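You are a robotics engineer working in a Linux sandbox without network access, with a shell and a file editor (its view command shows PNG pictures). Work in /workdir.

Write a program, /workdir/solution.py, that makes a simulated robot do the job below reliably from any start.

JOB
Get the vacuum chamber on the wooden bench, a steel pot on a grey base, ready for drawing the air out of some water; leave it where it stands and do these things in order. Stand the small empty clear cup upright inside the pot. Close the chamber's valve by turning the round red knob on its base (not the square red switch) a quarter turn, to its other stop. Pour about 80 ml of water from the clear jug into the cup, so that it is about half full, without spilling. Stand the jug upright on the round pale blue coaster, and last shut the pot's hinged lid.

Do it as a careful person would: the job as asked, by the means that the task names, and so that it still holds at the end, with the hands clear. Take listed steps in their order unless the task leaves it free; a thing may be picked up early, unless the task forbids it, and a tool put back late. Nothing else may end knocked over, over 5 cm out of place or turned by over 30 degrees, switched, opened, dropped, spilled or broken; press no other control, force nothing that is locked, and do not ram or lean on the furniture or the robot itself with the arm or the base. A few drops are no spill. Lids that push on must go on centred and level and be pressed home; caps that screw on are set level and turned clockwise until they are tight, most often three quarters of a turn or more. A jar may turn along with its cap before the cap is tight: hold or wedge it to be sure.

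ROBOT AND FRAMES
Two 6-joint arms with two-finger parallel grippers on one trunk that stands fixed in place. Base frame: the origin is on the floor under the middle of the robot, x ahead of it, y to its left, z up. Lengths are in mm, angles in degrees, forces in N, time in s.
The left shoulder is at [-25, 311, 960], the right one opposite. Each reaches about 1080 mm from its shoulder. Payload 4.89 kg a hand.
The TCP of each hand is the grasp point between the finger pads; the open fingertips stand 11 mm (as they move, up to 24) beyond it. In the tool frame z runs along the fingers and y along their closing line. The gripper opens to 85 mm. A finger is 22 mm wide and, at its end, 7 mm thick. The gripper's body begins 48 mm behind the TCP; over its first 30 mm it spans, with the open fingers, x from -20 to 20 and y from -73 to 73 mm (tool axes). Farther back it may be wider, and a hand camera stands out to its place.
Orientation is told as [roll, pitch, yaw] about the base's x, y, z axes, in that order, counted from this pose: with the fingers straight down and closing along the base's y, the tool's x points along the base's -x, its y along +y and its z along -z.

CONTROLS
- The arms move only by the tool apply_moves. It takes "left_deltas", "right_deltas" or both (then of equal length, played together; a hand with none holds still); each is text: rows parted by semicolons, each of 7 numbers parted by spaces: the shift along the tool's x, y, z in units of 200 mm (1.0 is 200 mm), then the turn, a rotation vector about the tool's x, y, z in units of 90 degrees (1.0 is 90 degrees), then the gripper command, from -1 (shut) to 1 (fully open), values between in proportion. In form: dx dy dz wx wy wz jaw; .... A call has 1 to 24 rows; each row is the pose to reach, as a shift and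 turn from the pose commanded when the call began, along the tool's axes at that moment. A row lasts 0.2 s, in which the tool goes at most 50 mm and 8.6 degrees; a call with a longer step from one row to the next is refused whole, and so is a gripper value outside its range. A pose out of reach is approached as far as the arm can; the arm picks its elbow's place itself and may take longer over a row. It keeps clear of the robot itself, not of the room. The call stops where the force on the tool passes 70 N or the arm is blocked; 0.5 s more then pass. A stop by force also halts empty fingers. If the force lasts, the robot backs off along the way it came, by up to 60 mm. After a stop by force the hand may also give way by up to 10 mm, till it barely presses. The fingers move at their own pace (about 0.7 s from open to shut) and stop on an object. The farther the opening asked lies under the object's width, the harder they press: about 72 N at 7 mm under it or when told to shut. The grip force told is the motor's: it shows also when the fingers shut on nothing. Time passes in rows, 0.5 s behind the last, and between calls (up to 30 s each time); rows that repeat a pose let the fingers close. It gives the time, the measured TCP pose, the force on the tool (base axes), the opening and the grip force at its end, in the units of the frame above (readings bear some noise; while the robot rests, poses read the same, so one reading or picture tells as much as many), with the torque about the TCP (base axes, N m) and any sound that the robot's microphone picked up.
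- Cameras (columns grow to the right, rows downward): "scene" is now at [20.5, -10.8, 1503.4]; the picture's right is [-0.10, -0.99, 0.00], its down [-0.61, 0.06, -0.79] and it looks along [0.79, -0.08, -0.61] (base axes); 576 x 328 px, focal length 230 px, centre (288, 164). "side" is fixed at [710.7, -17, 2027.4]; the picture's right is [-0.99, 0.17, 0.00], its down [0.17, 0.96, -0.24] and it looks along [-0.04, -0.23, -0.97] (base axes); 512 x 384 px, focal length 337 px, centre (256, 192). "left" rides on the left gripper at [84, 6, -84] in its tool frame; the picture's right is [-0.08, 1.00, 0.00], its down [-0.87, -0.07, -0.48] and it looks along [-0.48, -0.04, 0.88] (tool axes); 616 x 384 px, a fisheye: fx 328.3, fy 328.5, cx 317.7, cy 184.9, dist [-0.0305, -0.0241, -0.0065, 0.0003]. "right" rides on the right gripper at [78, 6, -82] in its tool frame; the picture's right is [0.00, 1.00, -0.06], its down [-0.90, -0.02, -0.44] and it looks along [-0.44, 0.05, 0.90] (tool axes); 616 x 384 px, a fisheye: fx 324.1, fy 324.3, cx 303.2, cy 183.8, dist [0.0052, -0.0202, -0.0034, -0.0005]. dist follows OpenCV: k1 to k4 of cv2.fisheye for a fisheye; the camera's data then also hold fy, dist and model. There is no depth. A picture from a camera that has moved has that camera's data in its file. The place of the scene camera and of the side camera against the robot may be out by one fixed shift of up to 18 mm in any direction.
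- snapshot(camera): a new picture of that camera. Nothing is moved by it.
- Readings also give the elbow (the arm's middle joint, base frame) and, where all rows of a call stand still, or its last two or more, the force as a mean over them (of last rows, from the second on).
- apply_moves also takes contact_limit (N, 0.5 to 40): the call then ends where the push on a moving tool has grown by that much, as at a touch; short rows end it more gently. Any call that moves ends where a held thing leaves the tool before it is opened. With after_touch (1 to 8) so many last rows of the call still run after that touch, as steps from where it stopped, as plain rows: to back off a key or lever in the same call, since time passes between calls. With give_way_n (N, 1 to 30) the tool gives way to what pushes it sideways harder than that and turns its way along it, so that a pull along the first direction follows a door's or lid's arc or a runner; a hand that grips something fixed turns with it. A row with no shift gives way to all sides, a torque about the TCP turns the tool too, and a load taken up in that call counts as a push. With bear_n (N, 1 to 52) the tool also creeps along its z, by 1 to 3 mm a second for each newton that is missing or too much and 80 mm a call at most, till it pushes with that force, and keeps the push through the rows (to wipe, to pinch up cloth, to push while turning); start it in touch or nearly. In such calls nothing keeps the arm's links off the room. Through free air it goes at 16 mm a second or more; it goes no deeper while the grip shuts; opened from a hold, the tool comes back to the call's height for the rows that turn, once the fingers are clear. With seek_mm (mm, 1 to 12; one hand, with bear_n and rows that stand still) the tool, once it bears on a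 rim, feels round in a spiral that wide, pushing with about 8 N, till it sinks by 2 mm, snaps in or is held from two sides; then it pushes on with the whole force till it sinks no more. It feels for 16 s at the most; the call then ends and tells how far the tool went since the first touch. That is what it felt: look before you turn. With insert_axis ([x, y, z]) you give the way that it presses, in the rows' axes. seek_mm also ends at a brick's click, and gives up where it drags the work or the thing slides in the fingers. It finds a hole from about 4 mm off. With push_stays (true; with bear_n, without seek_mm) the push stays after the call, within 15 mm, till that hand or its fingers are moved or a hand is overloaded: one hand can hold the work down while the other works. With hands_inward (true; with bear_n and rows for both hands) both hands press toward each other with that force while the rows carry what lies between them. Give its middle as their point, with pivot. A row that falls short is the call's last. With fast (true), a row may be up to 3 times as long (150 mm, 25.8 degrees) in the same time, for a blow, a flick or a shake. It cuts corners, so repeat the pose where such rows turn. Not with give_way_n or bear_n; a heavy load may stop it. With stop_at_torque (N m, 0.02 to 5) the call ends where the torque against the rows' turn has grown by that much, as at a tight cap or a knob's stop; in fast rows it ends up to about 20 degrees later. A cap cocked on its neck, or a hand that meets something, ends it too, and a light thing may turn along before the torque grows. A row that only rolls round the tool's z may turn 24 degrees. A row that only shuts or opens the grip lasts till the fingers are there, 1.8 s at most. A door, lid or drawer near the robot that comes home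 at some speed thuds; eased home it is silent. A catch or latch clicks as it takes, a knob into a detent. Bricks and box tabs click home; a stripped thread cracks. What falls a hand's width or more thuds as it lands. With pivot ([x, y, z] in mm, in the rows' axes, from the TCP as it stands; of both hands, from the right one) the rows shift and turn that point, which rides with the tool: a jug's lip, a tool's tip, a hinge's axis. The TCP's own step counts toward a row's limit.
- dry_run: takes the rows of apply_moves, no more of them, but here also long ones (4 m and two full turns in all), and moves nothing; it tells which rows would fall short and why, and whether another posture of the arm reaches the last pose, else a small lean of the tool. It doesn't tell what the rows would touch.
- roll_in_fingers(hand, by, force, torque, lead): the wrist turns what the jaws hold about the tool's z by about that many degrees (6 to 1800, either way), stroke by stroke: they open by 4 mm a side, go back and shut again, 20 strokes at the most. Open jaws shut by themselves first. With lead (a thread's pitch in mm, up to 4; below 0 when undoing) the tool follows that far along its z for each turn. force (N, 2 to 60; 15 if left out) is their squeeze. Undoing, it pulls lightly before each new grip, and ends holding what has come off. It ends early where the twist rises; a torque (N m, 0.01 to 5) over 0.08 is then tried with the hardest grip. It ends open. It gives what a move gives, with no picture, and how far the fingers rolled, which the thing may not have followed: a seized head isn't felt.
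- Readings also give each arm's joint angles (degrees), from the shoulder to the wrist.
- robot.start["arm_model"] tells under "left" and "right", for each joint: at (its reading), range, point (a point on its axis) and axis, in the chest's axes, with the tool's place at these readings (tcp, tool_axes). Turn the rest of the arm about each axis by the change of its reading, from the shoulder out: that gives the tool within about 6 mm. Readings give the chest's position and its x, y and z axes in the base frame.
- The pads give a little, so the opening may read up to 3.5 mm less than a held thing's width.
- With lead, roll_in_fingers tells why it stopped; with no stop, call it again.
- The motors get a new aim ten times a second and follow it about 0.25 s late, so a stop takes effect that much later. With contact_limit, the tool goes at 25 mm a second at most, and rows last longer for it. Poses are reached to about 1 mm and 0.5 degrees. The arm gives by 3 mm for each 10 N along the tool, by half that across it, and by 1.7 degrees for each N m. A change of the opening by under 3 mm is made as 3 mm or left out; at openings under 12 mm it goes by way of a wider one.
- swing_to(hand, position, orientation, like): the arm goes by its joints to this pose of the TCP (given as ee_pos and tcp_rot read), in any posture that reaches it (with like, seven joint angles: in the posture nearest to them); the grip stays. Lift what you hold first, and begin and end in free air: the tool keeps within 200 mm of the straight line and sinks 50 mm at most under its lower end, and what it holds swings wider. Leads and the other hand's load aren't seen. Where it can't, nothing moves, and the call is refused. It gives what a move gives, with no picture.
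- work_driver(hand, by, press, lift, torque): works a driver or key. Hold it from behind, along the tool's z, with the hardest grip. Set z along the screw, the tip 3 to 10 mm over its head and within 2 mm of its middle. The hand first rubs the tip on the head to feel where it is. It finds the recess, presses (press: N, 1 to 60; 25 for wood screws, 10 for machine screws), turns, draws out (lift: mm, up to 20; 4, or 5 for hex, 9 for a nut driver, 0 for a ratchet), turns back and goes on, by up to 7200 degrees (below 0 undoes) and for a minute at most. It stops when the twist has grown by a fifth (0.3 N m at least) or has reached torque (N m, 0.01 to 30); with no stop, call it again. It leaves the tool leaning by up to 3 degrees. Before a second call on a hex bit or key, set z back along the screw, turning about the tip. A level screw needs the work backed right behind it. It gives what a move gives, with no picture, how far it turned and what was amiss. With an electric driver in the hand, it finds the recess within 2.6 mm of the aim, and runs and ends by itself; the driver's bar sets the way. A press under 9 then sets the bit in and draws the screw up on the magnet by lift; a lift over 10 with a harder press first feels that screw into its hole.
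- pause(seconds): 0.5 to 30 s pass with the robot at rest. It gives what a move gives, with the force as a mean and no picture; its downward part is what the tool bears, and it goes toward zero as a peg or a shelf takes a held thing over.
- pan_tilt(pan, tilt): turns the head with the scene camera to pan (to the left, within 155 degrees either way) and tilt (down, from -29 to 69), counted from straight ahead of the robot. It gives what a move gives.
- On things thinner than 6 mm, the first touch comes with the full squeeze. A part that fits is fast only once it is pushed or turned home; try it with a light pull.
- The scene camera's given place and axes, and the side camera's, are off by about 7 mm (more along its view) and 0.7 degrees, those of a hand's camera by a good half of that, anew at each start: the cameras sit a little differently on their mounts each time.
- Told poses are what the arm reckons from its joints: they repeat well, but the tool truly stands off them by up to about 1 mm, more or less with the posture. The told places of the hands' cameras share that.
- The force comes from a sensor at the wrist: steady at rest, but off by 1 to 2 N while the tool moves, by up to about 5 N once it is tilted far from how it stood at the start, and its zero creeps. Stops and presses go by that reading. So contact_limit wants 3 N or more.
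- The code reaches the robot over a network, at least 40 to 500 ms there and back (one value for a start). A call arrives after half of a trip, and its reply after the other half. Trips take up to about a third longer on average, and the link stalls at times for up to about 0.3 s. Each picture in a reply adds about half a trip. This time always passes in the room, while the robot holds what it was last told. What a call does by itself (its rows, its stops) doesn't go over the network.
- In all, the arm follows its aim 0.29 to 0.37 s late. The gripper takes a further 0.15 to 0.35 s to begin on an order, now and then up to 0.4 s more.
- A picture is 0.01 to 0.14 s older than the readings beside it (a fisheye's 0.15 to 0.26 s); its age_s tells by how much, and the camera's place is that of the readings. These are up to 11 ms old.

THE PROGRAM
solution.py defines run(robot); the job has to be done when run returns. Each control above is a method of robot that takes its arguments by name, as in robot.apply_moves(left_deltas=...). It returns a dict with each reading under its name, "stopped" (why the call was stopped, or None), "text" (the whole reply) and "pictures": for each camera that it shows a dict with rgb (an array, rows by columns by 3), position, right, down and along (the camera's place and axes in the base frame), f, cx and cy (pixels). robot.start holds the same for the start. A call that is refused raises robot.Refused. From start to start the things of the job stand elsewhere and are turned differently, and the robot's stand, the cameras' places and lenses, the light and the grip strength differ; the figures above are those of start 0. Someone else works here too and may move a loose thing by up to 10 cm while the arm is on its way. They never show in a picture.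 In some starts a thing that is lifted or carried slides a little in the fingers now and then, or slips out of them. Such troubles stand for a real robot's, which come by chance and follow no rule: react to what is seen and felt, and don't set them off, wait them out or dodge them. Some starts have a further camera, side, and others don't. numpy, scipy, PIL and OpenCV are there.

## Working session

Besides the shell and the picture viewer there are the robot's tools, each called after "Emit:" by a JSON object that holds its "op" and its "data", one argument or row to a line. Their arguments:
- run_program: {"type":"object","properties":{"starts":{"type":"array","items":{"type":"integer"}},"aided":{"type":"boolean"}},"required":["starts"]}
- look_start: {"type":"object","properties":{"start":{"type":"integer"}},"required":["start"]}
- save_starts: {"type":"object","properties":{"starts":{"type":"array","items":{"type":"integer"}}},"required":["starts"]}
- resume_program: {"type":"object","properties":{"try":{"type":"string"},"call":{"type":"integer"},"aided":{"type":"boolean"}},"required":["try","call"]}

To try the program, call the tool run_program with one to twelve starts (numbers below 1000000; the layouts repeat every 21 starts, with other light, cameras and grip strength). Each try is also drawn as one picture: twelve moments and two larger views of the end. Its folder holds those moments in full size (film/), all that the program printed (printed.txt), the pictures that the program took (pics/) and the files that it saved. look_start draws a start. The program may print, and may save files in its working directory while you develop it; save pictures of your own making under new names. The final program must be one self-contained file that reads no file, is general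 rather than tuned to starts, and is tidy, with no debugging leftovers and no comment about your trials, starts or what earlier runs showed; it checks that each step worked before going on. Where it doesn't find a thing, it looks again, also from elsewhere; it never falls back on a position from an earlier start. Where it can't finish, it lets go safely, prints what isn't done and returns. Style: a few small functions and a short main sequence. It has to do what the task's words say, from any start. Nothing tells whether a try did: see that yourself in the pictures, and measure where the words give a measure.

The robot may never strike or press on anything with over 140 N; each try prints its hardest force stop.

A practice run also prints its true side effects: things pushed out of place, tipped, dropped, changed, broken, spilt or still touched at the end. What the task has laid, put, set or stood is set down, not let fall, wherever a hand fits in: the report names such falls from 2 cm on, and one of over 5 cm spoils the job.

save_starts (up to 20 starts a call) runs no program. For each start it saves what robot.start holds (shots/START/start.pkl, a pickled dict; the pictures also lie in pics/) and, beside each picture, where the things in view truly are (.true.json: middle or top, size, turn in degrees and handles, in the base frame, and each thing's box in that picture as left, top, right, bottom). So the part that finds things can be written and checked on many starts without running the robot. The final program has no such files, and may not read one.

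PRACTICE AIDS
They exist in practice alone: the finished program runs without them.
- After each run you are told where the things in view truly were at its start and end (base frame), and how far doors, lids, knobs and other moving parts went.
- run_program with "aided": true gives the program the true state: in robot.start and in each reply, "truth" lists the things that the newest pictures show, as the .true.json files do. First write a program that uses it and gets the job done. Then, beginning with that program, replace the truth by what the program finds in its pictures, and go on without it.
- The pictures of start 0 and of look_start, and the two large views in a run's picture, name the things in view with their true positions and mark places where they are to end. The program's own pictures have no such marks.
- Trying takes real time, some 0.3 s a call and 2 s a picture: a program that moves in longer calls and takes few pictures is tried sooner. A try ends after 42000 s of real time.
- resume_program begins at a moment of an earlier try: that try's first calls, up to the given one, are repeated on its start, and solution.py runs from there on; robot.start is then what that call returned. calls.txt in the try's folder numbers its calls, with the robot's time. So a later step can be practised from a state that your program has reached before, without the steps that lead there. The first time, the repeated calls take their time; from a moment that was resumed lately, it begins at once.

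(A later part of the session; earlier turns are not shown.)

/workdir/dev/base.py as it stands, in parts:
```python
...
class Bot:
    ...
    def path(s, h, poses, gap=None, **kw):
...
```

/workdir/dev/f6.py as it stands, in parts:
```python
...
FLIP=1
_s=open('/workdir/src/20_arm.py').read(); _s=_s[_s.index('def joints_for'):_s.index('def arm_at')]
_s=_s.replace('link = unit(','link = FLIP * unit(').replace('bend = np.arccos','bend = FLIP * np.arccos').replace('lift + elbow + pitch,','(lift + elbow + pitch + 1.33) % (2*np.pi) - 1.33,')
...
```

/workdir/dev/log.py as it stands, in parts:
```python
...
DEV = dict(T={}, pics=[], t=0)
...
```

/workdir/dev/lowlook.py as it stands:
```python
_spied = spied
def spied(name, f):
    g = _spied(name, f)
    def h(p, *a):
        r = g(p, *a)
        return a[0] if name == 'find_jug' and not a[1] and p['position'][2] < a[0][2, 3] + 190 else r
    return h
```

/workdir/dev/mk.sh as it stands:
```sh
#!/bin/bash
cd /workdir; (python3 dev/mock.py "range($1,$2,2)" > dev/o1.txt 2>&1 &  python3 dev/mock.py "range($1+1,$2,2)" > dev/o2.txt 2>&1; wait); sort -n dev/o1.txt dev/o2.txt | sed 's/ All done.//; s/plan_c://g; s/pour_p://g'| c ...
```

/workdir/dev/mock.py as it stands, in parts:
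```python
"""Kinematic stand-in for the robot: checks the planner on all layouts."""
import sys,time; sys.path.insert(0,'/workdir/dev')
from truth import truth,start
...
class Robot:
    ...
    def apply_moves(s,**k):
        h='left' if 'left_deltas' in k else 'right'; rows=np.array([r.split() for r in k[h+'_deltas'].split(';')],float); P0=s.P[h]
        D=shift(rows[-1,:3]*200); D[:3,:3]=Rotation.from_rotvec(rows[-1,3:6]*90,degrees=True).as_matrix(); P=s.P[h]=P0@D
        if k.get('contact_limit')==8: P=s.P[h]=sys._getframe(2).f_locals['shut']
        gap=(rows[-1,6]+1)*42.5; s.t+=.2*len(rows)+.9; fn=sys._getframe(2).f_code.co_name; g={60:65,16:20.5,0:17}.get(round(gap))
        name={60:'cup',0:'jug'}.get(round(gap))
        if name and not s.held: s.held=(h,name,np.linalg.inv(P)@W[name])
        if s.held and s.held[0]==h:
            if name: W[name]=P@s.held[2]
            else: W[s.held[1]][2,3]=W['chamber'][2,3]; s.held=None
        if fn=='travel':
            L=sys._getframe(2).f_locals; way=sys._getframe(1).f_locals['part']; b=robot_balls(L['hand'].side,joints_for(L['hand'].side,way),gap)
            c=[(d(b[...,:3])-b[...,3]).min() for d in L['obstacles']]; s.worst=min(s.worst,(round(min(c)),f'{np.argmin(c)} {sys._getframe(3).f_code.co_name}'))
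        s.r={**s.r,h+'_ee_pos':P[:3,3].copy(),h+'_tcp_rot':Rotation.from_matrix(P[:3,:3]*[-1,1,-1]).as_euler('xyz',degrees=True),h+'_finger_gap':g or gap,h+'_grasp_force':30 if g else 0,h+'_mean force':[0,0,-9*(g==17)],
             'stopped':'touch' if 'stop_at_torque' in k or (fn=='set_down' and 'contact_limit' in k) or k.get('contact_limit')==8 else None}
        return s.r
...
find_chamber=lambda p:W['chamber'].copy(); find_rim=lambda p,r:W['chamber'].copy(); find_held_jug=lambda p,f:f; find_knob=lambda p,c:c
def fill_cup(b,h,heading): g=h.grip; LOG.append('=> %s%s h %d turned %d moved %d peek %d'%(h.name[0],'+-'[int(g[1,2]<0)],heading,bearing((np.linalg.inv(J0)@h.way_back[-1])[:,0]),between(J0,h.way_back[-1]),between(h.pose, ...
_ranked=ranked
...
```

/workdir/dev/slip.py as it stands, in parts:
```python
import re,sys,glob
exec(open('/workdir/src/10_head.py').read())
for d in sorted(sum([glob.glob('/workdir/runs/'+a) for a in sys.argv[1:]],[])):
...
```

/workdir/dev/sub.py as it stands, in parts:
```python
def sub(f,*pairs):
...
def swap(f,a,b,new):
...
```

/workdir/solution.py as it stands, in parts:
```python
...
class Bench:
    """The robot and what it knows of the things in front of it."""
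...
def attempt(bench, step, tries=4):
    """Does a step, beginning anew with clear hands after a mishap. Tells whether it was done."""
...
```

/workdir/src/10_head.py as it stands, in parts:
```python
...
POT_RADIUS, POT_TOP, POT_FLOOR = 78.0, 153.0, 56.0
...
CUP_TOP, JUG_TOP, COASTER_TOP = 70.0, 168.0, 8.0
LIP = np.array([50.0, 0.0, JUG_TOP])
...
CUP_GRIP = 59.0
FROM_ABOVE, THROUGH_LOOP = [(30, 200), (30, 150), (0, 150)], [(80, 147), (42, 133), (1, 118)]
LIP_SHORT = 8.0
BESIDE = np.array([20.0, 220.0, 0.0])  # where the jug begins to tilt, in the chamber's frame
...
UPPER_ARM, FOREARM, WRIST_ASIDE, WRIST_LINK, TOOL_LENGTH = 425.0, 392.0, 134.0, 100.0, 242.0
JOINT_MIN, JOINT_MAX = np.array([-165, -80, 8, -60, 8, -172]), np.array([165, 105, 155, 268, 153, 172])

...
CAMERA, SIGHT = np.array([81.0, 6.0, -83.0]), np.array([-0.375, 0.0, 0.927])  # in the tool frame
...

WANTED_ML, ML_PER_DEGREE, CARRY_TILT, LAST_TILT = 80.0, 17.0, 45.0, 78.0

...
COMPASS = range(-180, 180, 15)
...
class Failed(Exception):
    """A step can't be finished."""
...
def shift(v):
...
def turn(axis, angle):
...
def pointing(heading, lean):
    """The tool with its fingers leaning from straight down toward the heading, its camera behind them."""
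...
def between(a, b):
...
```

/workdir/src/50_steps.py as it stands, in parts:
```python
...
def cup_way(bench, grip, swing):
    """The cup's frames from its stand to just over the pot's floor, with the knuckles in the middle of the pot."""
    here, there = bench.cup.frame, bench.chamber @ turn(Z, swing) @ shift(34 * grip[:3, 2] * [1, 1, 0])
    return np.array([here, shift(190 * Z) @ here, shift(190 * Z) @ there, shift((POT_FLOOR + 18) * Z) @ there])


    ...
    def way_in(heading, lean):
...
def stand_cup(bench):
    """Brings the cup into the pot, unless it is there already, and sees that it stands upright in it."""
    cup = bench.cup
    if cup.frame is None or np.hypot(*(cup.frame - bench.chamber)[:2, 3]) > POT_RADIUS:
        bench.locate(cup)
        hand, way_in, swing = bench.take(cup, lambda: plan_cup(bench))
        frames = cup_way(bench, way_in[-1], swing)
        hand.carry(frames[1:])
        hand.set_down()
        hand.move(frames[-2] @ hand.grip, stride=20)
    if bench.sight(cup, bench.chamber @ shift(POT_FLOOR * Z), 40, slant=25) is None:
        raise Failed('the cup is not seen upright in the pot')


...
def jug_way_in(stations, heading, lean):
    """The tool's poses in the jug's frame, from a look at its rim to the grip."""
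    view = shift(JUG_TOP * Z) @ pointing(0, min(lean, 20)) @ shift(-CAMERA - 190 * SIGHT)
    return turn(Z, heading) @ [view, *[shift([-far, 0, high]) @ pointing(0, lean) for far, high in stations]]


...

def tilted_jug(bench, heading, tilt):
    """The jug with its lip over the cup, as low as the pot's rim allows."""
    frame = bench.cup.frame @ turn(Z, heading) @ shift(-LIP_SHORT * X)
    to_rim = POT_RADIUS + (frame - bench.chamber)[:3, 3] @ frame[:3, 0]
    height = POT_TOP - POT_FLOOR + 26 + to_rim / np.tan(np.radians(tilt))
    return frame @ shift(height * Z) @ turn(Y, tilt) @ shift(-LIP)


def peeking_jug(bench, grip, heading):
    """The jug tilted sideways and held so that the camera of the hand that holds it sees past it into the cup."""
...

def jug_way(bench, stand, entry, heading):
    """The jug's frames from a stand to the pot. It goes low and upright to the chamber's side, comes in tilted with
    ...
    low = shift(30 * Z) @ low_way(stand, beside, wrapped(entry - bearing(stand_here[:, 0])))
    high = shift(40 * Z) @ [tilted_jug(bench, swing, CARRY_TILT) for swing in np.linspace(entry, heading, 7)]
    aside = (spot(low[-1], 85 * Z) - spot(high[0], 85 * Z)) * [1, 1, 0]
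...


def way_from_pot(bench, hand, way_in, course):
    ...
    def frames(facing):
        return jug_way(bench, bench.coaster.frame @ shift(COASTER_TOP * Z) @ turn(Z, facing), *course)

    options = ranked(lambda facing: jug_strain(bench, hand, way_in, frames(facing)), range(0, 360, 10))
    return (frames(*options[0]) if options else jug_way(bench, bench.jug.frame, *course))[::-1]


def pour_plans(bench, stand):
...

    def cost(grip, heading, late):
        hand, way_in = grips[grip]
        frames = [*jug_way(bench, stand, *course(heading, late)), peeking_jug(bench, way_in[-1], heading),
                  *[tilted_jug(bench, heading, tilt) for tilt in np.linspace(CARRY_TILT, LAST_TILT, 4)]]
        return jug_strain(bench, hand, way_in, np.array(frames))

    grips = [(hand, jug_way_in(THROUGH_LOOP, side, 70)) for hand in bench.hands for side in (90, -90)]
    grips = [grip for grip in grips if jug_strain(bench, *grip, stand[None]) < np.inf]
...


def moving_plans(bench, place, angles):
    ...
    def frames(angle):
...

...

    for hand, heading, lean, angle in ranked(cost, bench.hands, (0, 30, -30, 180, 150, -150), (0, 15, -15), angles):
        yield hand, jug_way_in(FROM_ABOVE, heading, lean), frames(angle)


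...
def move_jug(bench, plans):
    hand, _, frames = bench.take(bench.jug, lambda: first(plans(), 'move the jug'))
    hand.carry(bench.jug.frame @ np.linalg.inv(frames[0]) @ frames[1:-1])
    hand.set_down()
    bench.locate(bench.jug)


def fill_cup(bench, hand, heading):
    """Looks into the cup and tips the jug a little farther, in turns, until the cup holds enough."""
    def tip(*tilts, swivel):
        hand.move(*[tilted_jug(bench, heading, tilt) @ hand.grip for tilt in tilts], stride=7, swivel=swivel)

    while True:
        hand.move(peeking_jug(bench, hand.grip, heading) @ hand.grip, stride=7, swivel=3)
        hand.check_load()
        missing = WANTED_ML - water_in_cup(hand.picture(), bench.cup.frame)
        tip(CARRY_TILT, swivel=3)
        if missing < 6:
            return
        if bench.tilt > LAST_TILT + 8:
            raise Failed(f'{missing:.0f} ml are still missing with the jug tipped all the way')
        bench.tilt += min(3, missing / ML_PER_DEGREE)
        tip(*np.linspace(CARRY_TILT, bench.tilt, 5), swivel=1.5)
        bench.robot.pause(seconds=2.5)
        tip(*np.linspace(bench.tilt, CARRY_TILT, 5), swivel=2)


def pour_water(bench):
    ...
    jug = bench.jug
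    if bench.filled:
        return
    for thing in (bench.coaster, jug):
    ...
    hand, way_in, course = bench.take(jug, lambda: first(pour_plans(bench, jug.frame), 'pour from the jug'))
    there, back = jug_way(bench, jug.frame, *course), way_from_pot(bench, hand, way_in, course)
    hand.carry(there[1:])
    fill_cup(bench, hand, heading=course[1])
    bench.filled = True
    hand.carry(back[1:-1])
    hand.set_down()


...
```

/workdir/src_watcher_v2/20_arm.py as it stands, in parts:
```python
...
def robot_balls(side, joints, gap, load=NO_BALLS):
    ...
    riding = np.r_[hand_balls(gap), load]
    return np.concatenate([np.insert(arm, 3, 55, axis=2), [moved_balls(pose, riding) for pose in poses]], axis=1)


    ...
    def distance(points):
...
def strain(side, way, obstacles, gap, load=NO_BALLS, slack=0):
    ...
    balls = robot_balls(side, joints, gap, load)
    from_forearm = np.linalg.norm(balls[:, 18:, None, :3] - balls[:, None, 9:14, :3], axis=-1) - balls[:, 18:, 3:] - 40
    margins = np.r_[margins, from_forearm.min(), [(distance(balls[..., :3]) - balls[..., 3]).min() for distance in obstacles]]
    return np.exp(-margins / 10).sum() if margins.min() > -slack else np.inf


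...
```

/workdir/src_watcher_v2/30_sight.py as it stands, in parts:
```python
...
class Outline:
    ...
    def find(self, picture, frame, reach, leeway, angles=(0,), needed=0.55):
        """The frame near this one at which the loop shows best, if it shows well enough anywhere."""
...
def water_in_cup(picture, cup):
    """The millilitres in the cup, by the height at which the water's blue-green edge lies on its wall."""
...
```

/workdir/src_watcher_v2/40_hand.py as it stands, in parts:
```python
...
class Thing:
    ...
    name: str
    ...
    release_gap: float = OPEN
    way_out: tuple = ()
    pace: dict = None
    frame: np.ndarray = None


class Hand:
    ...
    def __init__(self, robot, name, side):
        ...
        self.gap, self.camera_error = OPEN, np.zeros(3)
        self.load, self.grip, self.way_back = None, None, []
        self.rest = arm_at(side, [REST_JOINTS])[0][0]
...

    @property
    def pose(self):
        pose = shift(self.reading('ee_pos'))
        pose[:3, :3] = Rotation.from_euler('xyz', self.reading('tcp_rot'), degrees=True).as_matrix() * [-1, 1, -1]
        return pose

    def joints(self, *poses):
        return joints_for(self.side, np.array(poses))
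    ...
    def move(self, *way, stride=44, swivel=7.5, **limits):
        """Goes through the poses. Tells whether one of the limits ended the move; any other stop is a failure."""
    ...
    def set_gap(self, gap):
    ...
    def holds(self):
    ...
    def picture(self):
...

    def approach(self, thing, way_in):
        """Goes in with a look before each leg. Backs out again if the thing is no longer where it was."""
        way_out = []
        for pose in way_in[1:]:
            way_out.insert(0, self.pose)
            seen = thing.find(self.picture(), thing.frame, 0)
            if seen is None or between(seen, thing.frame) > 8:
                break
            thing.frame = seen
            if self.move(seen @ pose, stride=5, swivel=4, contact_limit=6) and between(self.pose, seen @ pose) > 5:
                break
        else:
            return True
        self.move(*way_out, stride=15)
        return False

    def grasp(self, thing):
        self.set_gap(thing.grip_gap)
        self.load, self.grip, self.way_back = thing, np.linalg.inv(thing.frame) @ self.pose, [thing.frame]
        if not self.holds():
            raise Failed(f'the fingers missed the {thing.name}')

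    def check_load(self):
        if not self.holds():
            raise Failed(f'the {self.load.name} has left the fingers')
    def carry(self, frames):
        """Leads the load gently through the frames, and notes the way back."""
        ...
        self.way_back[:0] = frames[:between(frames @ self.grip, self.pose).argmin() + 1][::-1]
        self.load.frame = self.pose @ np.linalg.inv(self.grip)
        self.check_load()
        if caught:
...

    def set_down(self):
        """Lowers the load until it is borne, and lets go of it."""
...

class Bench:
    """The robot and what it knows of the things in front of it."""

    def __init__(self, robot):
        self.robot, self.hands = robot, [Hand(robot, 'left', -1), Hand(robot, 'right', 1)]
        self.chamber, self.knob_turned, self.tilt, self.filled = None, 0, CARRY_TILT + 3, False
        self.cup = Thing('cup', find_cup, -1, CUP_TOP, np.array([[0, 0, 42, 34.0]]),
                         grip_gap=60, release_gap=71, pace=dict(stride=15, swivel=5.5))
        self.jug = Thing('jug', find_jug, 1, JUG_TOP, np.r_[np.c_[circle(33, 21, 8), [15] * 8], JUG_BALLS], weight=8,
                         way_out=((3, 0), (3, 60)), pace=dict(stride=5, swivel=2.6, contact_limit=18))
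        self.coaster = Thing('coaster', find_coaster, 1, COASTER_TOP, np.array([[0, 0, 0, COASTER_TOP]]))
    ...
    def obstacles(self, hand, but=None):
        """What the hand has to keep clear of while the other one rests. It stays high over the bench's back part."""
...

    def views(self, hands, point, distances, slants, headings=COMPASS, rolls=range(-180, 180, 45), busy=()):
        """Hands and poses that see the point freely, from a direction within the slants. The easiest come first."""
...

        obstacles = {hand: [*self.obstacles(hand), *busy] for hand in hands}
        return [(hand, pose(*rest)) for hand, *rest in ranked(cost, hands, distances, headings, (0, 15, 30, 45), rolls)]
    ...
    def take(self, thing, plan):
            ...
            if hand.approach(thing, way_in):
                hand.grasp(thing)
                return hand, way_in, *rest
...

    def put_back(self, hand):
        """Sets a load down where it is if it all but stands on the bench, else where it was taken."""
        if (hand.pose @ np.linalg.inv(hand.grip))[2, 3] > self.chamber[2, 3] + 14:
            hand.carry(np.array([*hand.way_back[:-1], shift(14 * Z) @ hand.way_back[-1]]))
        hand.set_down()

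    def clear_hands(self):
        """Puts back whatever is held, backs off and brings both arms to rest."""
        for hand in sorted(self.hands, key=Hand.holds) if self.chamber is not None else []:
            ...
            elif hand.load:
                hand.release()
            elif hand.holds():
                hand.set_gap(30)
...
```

View /workdir/pics/low.png

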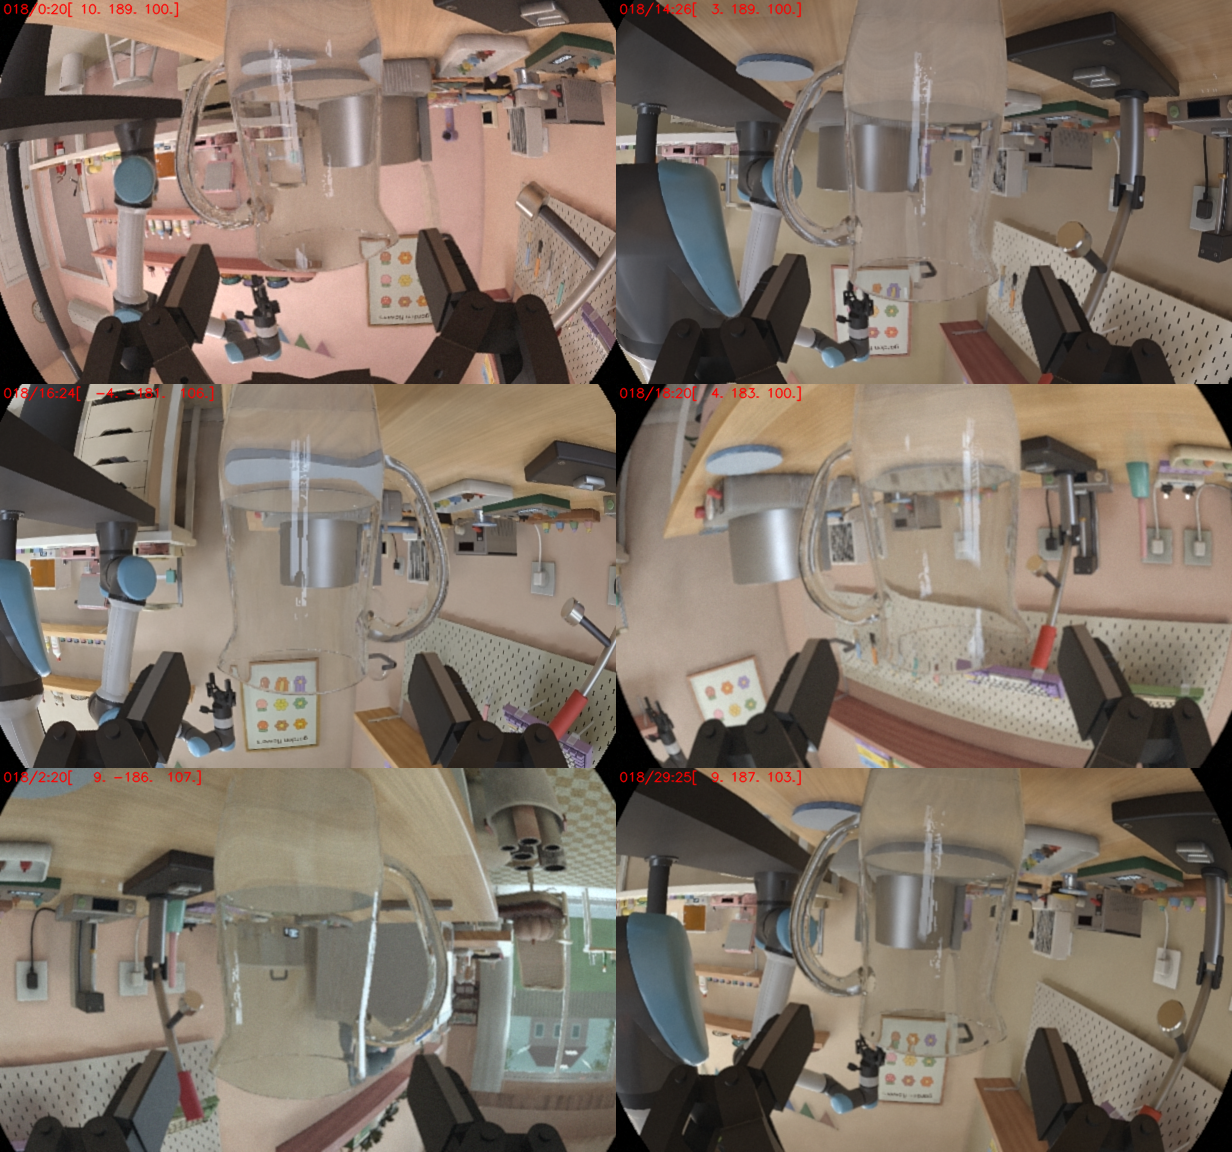

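```bash
cd /workdir && cp -r src src_v3 && cat > /tmp/p1.py <<'EOF'
import sys; sys.path.insert(0,'/workdir/dev')
from sub import *
sub('src/10_head.py',
("FROM_ABOVE, THROUGH_LOOP = [(30, 200), (30, 150), (0, 150)], [(80, 147), (42, 133), (1, 118)]",
 "FROM_ABOVE, FROM_ASIDE = [(30, 150), (0, 150)], [(80, 139), (42, 125), (1, 110)]"),
("JOINT_MIN, JOINT_MAX =","ARM_RADII = [90] + [55] * 8 + [40] * 5 + [55] * 4\nJOINT_MIN, JOINT_MAX ="),
("WANTED_ML, ML_PER_DEGREE, CARRY_TILT, LAST_TILT = 80.0, 17.0, 45.0, 78.0",
 "WANTED_ML, CARRY_TILT, LAST_TILT = 80.0, 45.0, 78.0\nML_PER_DEGREE, AFTERFLOW = 12.5, 0.3  # a tip gives so much for each further degree, and this share of the last one"))
sub('src/20_arm.py',
("np.insert(arm, 3, 55, axis=2)","np.insert(arm, 3, ARM_RADII, axis=2)"),
("""    from_forearm = np.linalg.norm(balls[:, 18:, None, :3] - balls[:, None, 9:14, :3], axis=-1) - balls[:, 18:, 3:] - 40
    margins = np.r_[margins, from_forearm.min(), [(distance(balls[..., :3]) - balls[..., 3]).min() for distance in obstacles]]
""","""    hand, arm = balls[:, len(ARM_RADII):, None], balls[:, None, :14]
    from_arm = np.linalg.norm(hand[..., :3] - arm[..., :3], axis=-1) - hand[..., 3] - arm[..., 3]
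    from_obstacles = [(distance(balls[..., :3]) - balls[..., 3]).min() for distance in obstacles]
    margins = np.r_[margins, from_arm.min(), from_obstacles]
"""))
sub('src/40_hand.py',
("    way_out: tuple = ()\n",""),
("self.load, self.grip, self.way_back = None, None, []","self.load, self.grip, self.way_back, self.way_out = None, None, [], []"),
("""weight=8,
                         way_out=((3, 0), (3, 60)), pace""","""weight=8,
                         grip_gap=66, pace"""),
("hand.grasp(thing)","hand.grasp(thing, way_in)"),
("headings=COMPASS, rolls=range(-180, 180, 45), busy=())","headings=COMPASS, rolls=range(-180, 180, 45))"),
("{hand: [*self.obstacles(hand), *busy] for hand in hands}","{hand: self.obstacles(hand) for hand in hands}"),
("                hand.release()\n","                hand.release(hand.held_frame)\n"),
("self.load.frame = self.pose @ np.linalg.inv(self.grip)\n        self.check_load()","self.load.frame = self.held_frame\n        self.check_load()"),
("    def joints(self, *poses):","""    @property
    def held_frame(self):
        return self.pose @ np.linalg.inv(self.grip)

    def joints(self, *poses):"""))
swap('src/40_hand.py','    def approach(','    def check_load','''    def approach(self, thing, way_in):
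        """Goes in, with a look from the first two poses. Backs out again if the thing is no longer where it was."""
        passed = []
        for pose in way_in[1:]:
            passed.append(self.pose)
            seen = thing.find(self.picture(), thing.frame, 0) if len(passed) <= 2 else thing.frame
            if seen is None or between(seen, thing.frame) > 8:
                break
            thing.frame = seen
            if self.move(seen @ pose, stride=5, swivel=4, contact_limit=6) and between(self.pose, seen @ pose) > 5:
                break
        else:
            return True
        self.move(*passed[::-1], stride=15)
        return False

    def grasp(self, thing, way_in):
        self.set_gap(thing.grip_gap)
        self.load, self.grip = thing, np.linalg.inv(thing.frame) @ self.pose
        self.way_back, self.way_out = [thing.frame], way_in[::-1][:3]
        if not self.holds():
            raise Failed(f'the fingers missed the {thing.name}')

''')
swap('src/40_hand.py','    def set_down(','\n\nclass Bench','''    def set_down(self, frame):
        """Lowers the load to the frame until it is borne, and lets go of it."""
        if not self.move(shift(-18 * Z) @ frame @ self.grip, stride=1.6, contact_limit=self.load.weight + 5):
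            raise Failed(f'nothing bears the {self.load.name} where it should stand')
        self.release(frame)

    def release(self, frame):
        """Opens, and draws back from the load standing at the frame the way that the fingers came in."""
        load, self.load = self.load, None
        load.frame = frame
        self.set_gap(load.release_gap)
        self.move(*frame @ self.way_out, stride=5)
''')
swap('src/40_hand.py','    def put_back(','    def clear_hands','''    def put_back(self, hand):
        """Sets a load down where it is if it all but stands on the bench, else where it was taken."""
        height = (hand.held_frame - self.chamber)[2, 3]
        if height > 14:
            hand.carry(np.array([*hand.way_back[:-1], shift(14 * Z) @ hand.way_back[-1]]))
        hand.set_down(hand.way_back[-1] if height > 14 else shift(-height * Z) @ hand.held_frame)

''')
sub('src/50_steps.py',
("""    here, there = bench.cup.frame, bench.chamber @ turn(Z, swing) @ shift(34 * grip[:3, 2] * [1, 1, 0])
    return np.array([here, shift(190 * Z) @ here, shift(190 * Z) @ there, shift((POT_FLOOR + 18) * Z) @ there])""",
"""    here, there = bench.cup.frame, bench.chamber @ turn(Z, swing) @ shift(34 * grip[:3, 2] * [1, 1, 0])
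    return np.array([here, shift(190 * Z) @ here, shift(190 * Z) @ there, shift((POT_FLOOR + 18) * Z) @ there])"""),
("""        hand.set_down()
        hand.move(frames[-2] @ hand.grip, stride=20)
""","""        hand.set_down(shift(-18 * Z) @ frames[-1])
"""),
("""    view = shift(JUG_TOP * Z) @ pointing(0, min(lean, 20)) @ shift(-CAMERA - 190 * SIGHT)
    return turn(Z, heading) @ [view, *[shift([-far, 0, high]) @ pointing(0, lean) for far, high in stations]]""",
"""    looking = pointing(0, min(lean, 15))
    views = [shift(JUG_TOP * Z) @ looking @ shift(-CAMERA - 190 * SIGHT), shift([-35, 0, JUG_TOP + 30]) @ looking]
    return turn(Z, heading) @ (views + [shift([-far, 0, high]) @ pointing(0, lean) for far, high in stations])"""),
("from a look at its rim to the grip","from two looks at its rim to the grip"),
("jug_way_in(THROUGH_LOOP, side, 70)) for hand in bench.hands for side in (90, -90)]","jug_way_in(FROM_ASIDE, side, 70)) for hand in bench.hands for side in (105, -105)]"),
("(0, 30, -30, 180, 150, -150)","(15, -15, 45, -45, 135, -135, 165, -165)"),
("""    hand.carry(bench.jug.frame @ np.linalg.inv(frames[0]) @ frames[1:-1])
    hand.set_down()
""","""    frames = bench.jug.frame @ np.linalg.inv(frames[0]) @ frames
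    hand.carry(frames[1:-1])
    hand.set_down(frames[-1])
"""),
("""    hand.carry(back[1:-1])
    hand.set_down()""","""    hand.carry(back[1:-1])
    hand.set_down(back[-1])"""))
swap('src/50_steps.py','    while True:\n        hand.move(peeking','        tip(*np.linspace(CARRY_TILT, bench.tilt','''    while True:
        hand.move(peeking_jug(bench, hand.grip, heading) @ hand.grip, stride=7, swivel=3)
        hand.check_load()
        gained = max(water_in_cup(hand.picture(), bench.cup.frame) - bench.poured, 0)
        bench.poured += gained
        missing = WANTED_ML - bench.poured
        tip(CARRY_TILT, swivel=3)
        if missing < CLOSE_ML:
            return
        if bench.tilt > LAST_TILT + 8:
            raise Failed(f'{missing:.0f} ml are still missing with the jug tipped all the way')
        bench.tilt += min(2.5, (0.6 * missing + 4 - AFTERFLOW * gained) / ML_PER_DEGREE)
''')
sub('src/10_head.py',("WANTED_ML, CARRY_TILT, LAST_TILT = 80.0, 45.0, 78.0","WANTED_ML, CLOSE_ML = 80.0, 5.0\nCARRY_TILT, FIRST_TILT, LAST_TILT = 45.0, 50.0, 78.0"))
sub('src/40_hand.py',("self.tilt, self.filled = None, 0, CARRY_TILT + 3, False","self.tilt, self.poured = None, 0, FIRST_TILT, 0"))
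sub('src/50_steps.py',("    if bench.filled:\n","    if WANTED_ML - bench.poured < CLOSE_ML:\n"),("    bench.filled = True\n",""))
sub('dev/mock.py',("g={60:65,16:20.5,0:17}","g={60:65,16:20.5,66:80}"),("name={60:'cup',0:'jug'}","name={60:'cup',66:'jug'}"),("def fill_cup(b,h,heading): g=h.grip;","def fill_cup(b,h,heading): g=h.grip; b.poured=80;"))
EOF
python3 /tmp/p1.py && timeout 570 dev/mk.sh 0 21
```

```text
0 t 377 cpu 24 (28, '9 look') late 0 (3.2/13) => l- h 70 turned 29 moved 0 peek 75
1 t 341 cpu 22 (22, '12 travel') late 0 (3.3/13) => l- h 40 turned 0 moved 0 peek 75
2 t 352 cpu 24 (33, '6 look') late 0 (3.4/2) => l+ h -100 turned -39 moved 0 peek 68
3 t 382 cpu 43 (31, '6 look') late 0.5 (5.4/2) => l- h 100 turned -119 moved 90 peek 75
4 t 324 cpu 22 (28, '6 look') late 0.5 (3.8/11) => l- h 80 turned 0 moved 0 peek 75
5 t 342 cpu 28 (25, '9 look') late 0 (3.9/2) => r+ h -100 turned -29 moved 0 peek 68
6 t 382 cpu 23 (27, '12 look') no views<sight late 0 (4.7/2) => l- h 60 turned 119 moved 0 peek 77
7 t 317 cpu 21 (24, '12 travel') late 0 (3.7/1) => l+ h -110 turned 0 moved 0 peek 68
8 t 339 cpu 36 (32, '9 look') late 1 (5.4/9) => l+ h -30 turned 70 moved 103 peek 68
9 t 314 cpu 22 (32, '9 look') late 0 (3.3/3) => l+ h -100 turned 0 moved 0 peek 68
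10 t 377 cpu 46 (31, '6 look') late 0 (5.1/5) => l- h 80 turned -50 moved 88 peek 75
11 t 391 cpu 26 (32, '8 look') late 0 (2.7/3) => r- h 90 turned -39 moved 0 peek 79
12 t 331 cpu 18 (42, '12 travel') late 0 (2.4/9) => r+ h -90 turned 0 moved 0 peek 64
13 t 339 cpu 25 (31, '6 look') late 0 (5.1/1) => l+ h -110 turned -29 moved 0 peek 68
14 t 328 cpu 30 (12, '12 travel') late 0 (5.6/3) => l+ h -30 turned 79 moved 107 peek 68 stand_jug: no way to get there clear_hands: no way to get there Not done: stand jug, shut lid
15 t 367 cpu 24 (8, '12 look') late 0 (4.9/3) => l- h 20 turned -80 moved 0 peek 75
16 t 300 cpu 21 (36, '9 look') late 0 (5.2/2) => l+ h -110 turned 0 moved 0 peek 68
17 t 183 cpu 28 (29, '9 look') pour_water: no way to move the jug Not done: pour water, stand jug, shut lid
18 t 341 cpu 20 (45, '10 shut_lid') late 0.5 (2.7/18) => l- h 80 turned 0 moved 0 peek 71
19 t 301 cpu 19 (28, '12 look') late 0 (3.2/3) => l+ h -100 turned 0 moved 0 peek 68
20 t 352 cpu 27 (31, '10 look') late 0 (4.7/6) => l- h 70 turned 60 moved 0 peek 75
```

```bash
cd /workdir && cat > /tmp/p2.py <<'EOF'
import sys; sys.path.insert(0,'/workdir/dev')
from sub import *
sub('src/50_steps.py',
('''def tilted_jug(bench, heading, tilt):
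    """The jug with its lip over the cup, as low as the pot's rim allows."""''','''def tilted_jug(bench, grip, heading, tilt):
    """The jug tilted toward the finger under its spout, with its lip over the cup and as low as the pot allows."""'''),
("turn(Y, tilt) @ shift(-LIP)","turn(Y, tilt) @ turn(Z, -SKEW * np.sign(grip[1, 2])) @ shift(-LIP)"),
("def jug_way(bench, stand, entry, heading)","def jug_way(bench, grip, stand, entry, heading)"),
("tilted_jug(bench, swing,","tilted_jug(bench, grip, swing,"),
("jug_way(bench, bench.coaster.frame","jug_way(bench, way_in[-1], bench.coaster.frame"),
("jug_way(bench, bench.jug.frame","jug_way(bench, way_in[-1], bench.jug.frame"),
("jug_way(bench, stand, *course","jug_way(bench, way_in[-1], stand, *course"),
("*[tilted_jug(bench, heading, tilt) for","*[tilted_jug(bench, way_in[-1], heading, tilt) for"),
("tilted_jug(bench, heading, tilt) @ hand.grip","tilted_jug(bench, hand.grip, heading, tilt) @ hand.grip"),
("jug_way(bench, jug.frame, *course)","jug_way(bench, hand.grip, jug.frame, *course)"),
("for side in (105, -105)]","for side in (90 + SKEW, -90 - SKEW)]"))
sub('src/10_head.py',("LIP_SHORT = 8.0","LIP_SHORT, SKEW = 8.0, 15.0"))
EOF
python3 /tmp/p2.py && timeout 570 dev/mk.sh 0 21; cat dev/why.py
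```

```text
0 t 376 cpu 25 (28, '9 look') late 0 (2.3/27) => l- h 50 turned 29 moved 0 peek 83
1 t 340 cpu 23 (22, '12 travel') late 0 (2.5/19) => l- h 70 turned 0 moved 0 peek 83
2 t 356 cpu 24 (33, '6 look') late 0 (2.3/3) => l+ h -100 turned -39 moved 0 peek 76
3 t 363 cpu 29 (39, '9 look') late 0 (3.4/22) => l- h 30 turned -109 moved 0 peek 83
4 t 319 cpu 22 (28, '6 look') late 0.5 (2.7/29) => l- h 50 turned 0 moved 0 peek 83
5 t 359 cpu 30 (37, '12 travel') late 0 (2.3/4) => r+ h -90 turned -29 moved 0 peek 76
6 t 377 cpu 24 (27, '12 look') no views<sight late 0 (3.0/24) => l- h 20 turned 119 moved 0 peek 80
7 t 320 cpu 20 (24, '12 travel') late 0 (2.5/2) => l+ h -100 turned 0 moved 0 peek 76
8 t 360 cpu 27 (15, '6 look') late 0 (3.9/16) => l- h 20 turned 129 moved 0 peek 83
9 t 308 cpu 22 (15, '12 look') late 0 (2.3/6) => l+ h -100 turned 0 moved 0 peek 76
10 t 372 cpu 26 (34, '9 look') late 0.5 (3.4/24) => l- h 30 turned -50 moved 0 peek 83
11 t 395 cpu 25 (37, '12 travel') late 0 (2.1/3) => r- h 80 turned -39 moved 0 peek 84
12 t 329 cpu 18 (40, '12 travel') late 0.5 (2.2/12) => r+ h -80 turned 0 moved 0 peek 70
13 t 334 cpu 24 (32, '10 look') late 0 (3.7/1) => l+ h -100 turned -29 moved 0 peek 76
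14 t 418 cpu 30 (9, '12 travel') late 0 (4.4/3) no way_from_pot<pour_water => l- h 20 turned 119 moved 0 peek 83
15 t 358 cpu 23 (8, '12 look') late 0 (4.3/3) => l- h 10 turned -80 moved 0 peek 83
16 t 294 cpu 20 (30, '9 look') late 0 (3.8/1) => l+ h -100 turned 0 moved 0 peek 76
17 t 426 cpu 34 (-5, '12 clear_hands') late 0 (4.4/14) no way_from_pot<pour_water => l- h 20 turned 119 moved 88 peek 82
18 t 330 cpu 19 (41, '12 look') late 0.5 (2.2/29) => l- h 60 turned 0 moved 0 peek 78
19 t 308 cpu 18 (28, '12 look') late 0 (2.1/6) => l+ h -100 turned 0 moved 0 peek 76
20 t 359 cpu 25 (41, '9 look') late 0 (3.4/29) => l- h 50 turned 60 moved 0 peek 83
exec(open('/workdir/dev/mock.py').read().split("if __name__")[0])
def why(side,way,obstacles,gap,load=NO_BALLS):
    joints = joints_for(side, np.r_[way[:1], stepped([way[0], *way], 30, 15)])
    m = np.minimum(joints - JOINT_MIN, JOINT_MAX - joints)
    balls = robot_balls(side, joints, gap, load)
    c=np.array([(d(balls[..., :3]) - balls[..., 3]) for d in obstacles])
    ff = np.linalg.norm(balls[:, 18:, None, :3] - balls[:, None, 9:14, :3], axis=-1) - balls[:, 18:, 3:] - 40
    return 'F%d '%ff.min()+'J%d@%d/%d=%d'%(*np.unravel_index(m.argmin(),m.shape)[::-1],len(m),m.min())+' O%d@%d b%d=%d'%(*np.unravel_index(c.argmin(),c.shape),c.min())
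def setup(s):
    global W,LOG
    W=frames(s); LOG=[]; b=Bench(Robot(s)); b.chamber=W['chamber']; b.jug.frame=W['jug']; b.coaster.frame=W['coaster']; b.cup.frame=b.chamber@shift(POT_FLOOR*Z); return b
```

```bash
cd /workdir && grep -h -o "'sound[^}]*\|[a-z' :]*thud[^}]*" runs/01[3-8]*/log.txt | sort | uniq -c | head; cat >> dev/log.py <<'EOF'
attempt.__defaults__ = (2,)
_locate = Bench.locate
def _dev_locate(self, thing):
    if DEV['T'].get('water jug', {}).get('tilt', 0) > 80: raise RuntimeError('jug tipped')
    _locate(self, thing)
Bench.locate = _dev_locate
EOF
rm dev/lowlook.py; cat src/*.py dev/log.py > solution.py; python3 -c "import ast;ast.parse(open('solution.py').read())"
```

```text
      1 'heard': 'thud'
      1 'heard': 'thud', 'stopped in row 10 (right hand)': 'the force on the tool changed by as much as was asked; the commanded pose now lies on the '
      1 'heard': 'thud', 'stopped in row 12 (right hand)': 'the force on the tool changed by as much as was asked; the commanded pose now lies on the '
      1 'heard': 'thud', 'stopped in row 8 (left hand)': 'the force on the tool changed by as much as was asked; the commanded pose now lies on the '
      1 'heard': 'thud', 'stopped in row 8 (right hand)': 'the force on the tool changed by as much as was asked; the commanded pose now lies on the '
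      1 'heard': 'thud, thud'
```

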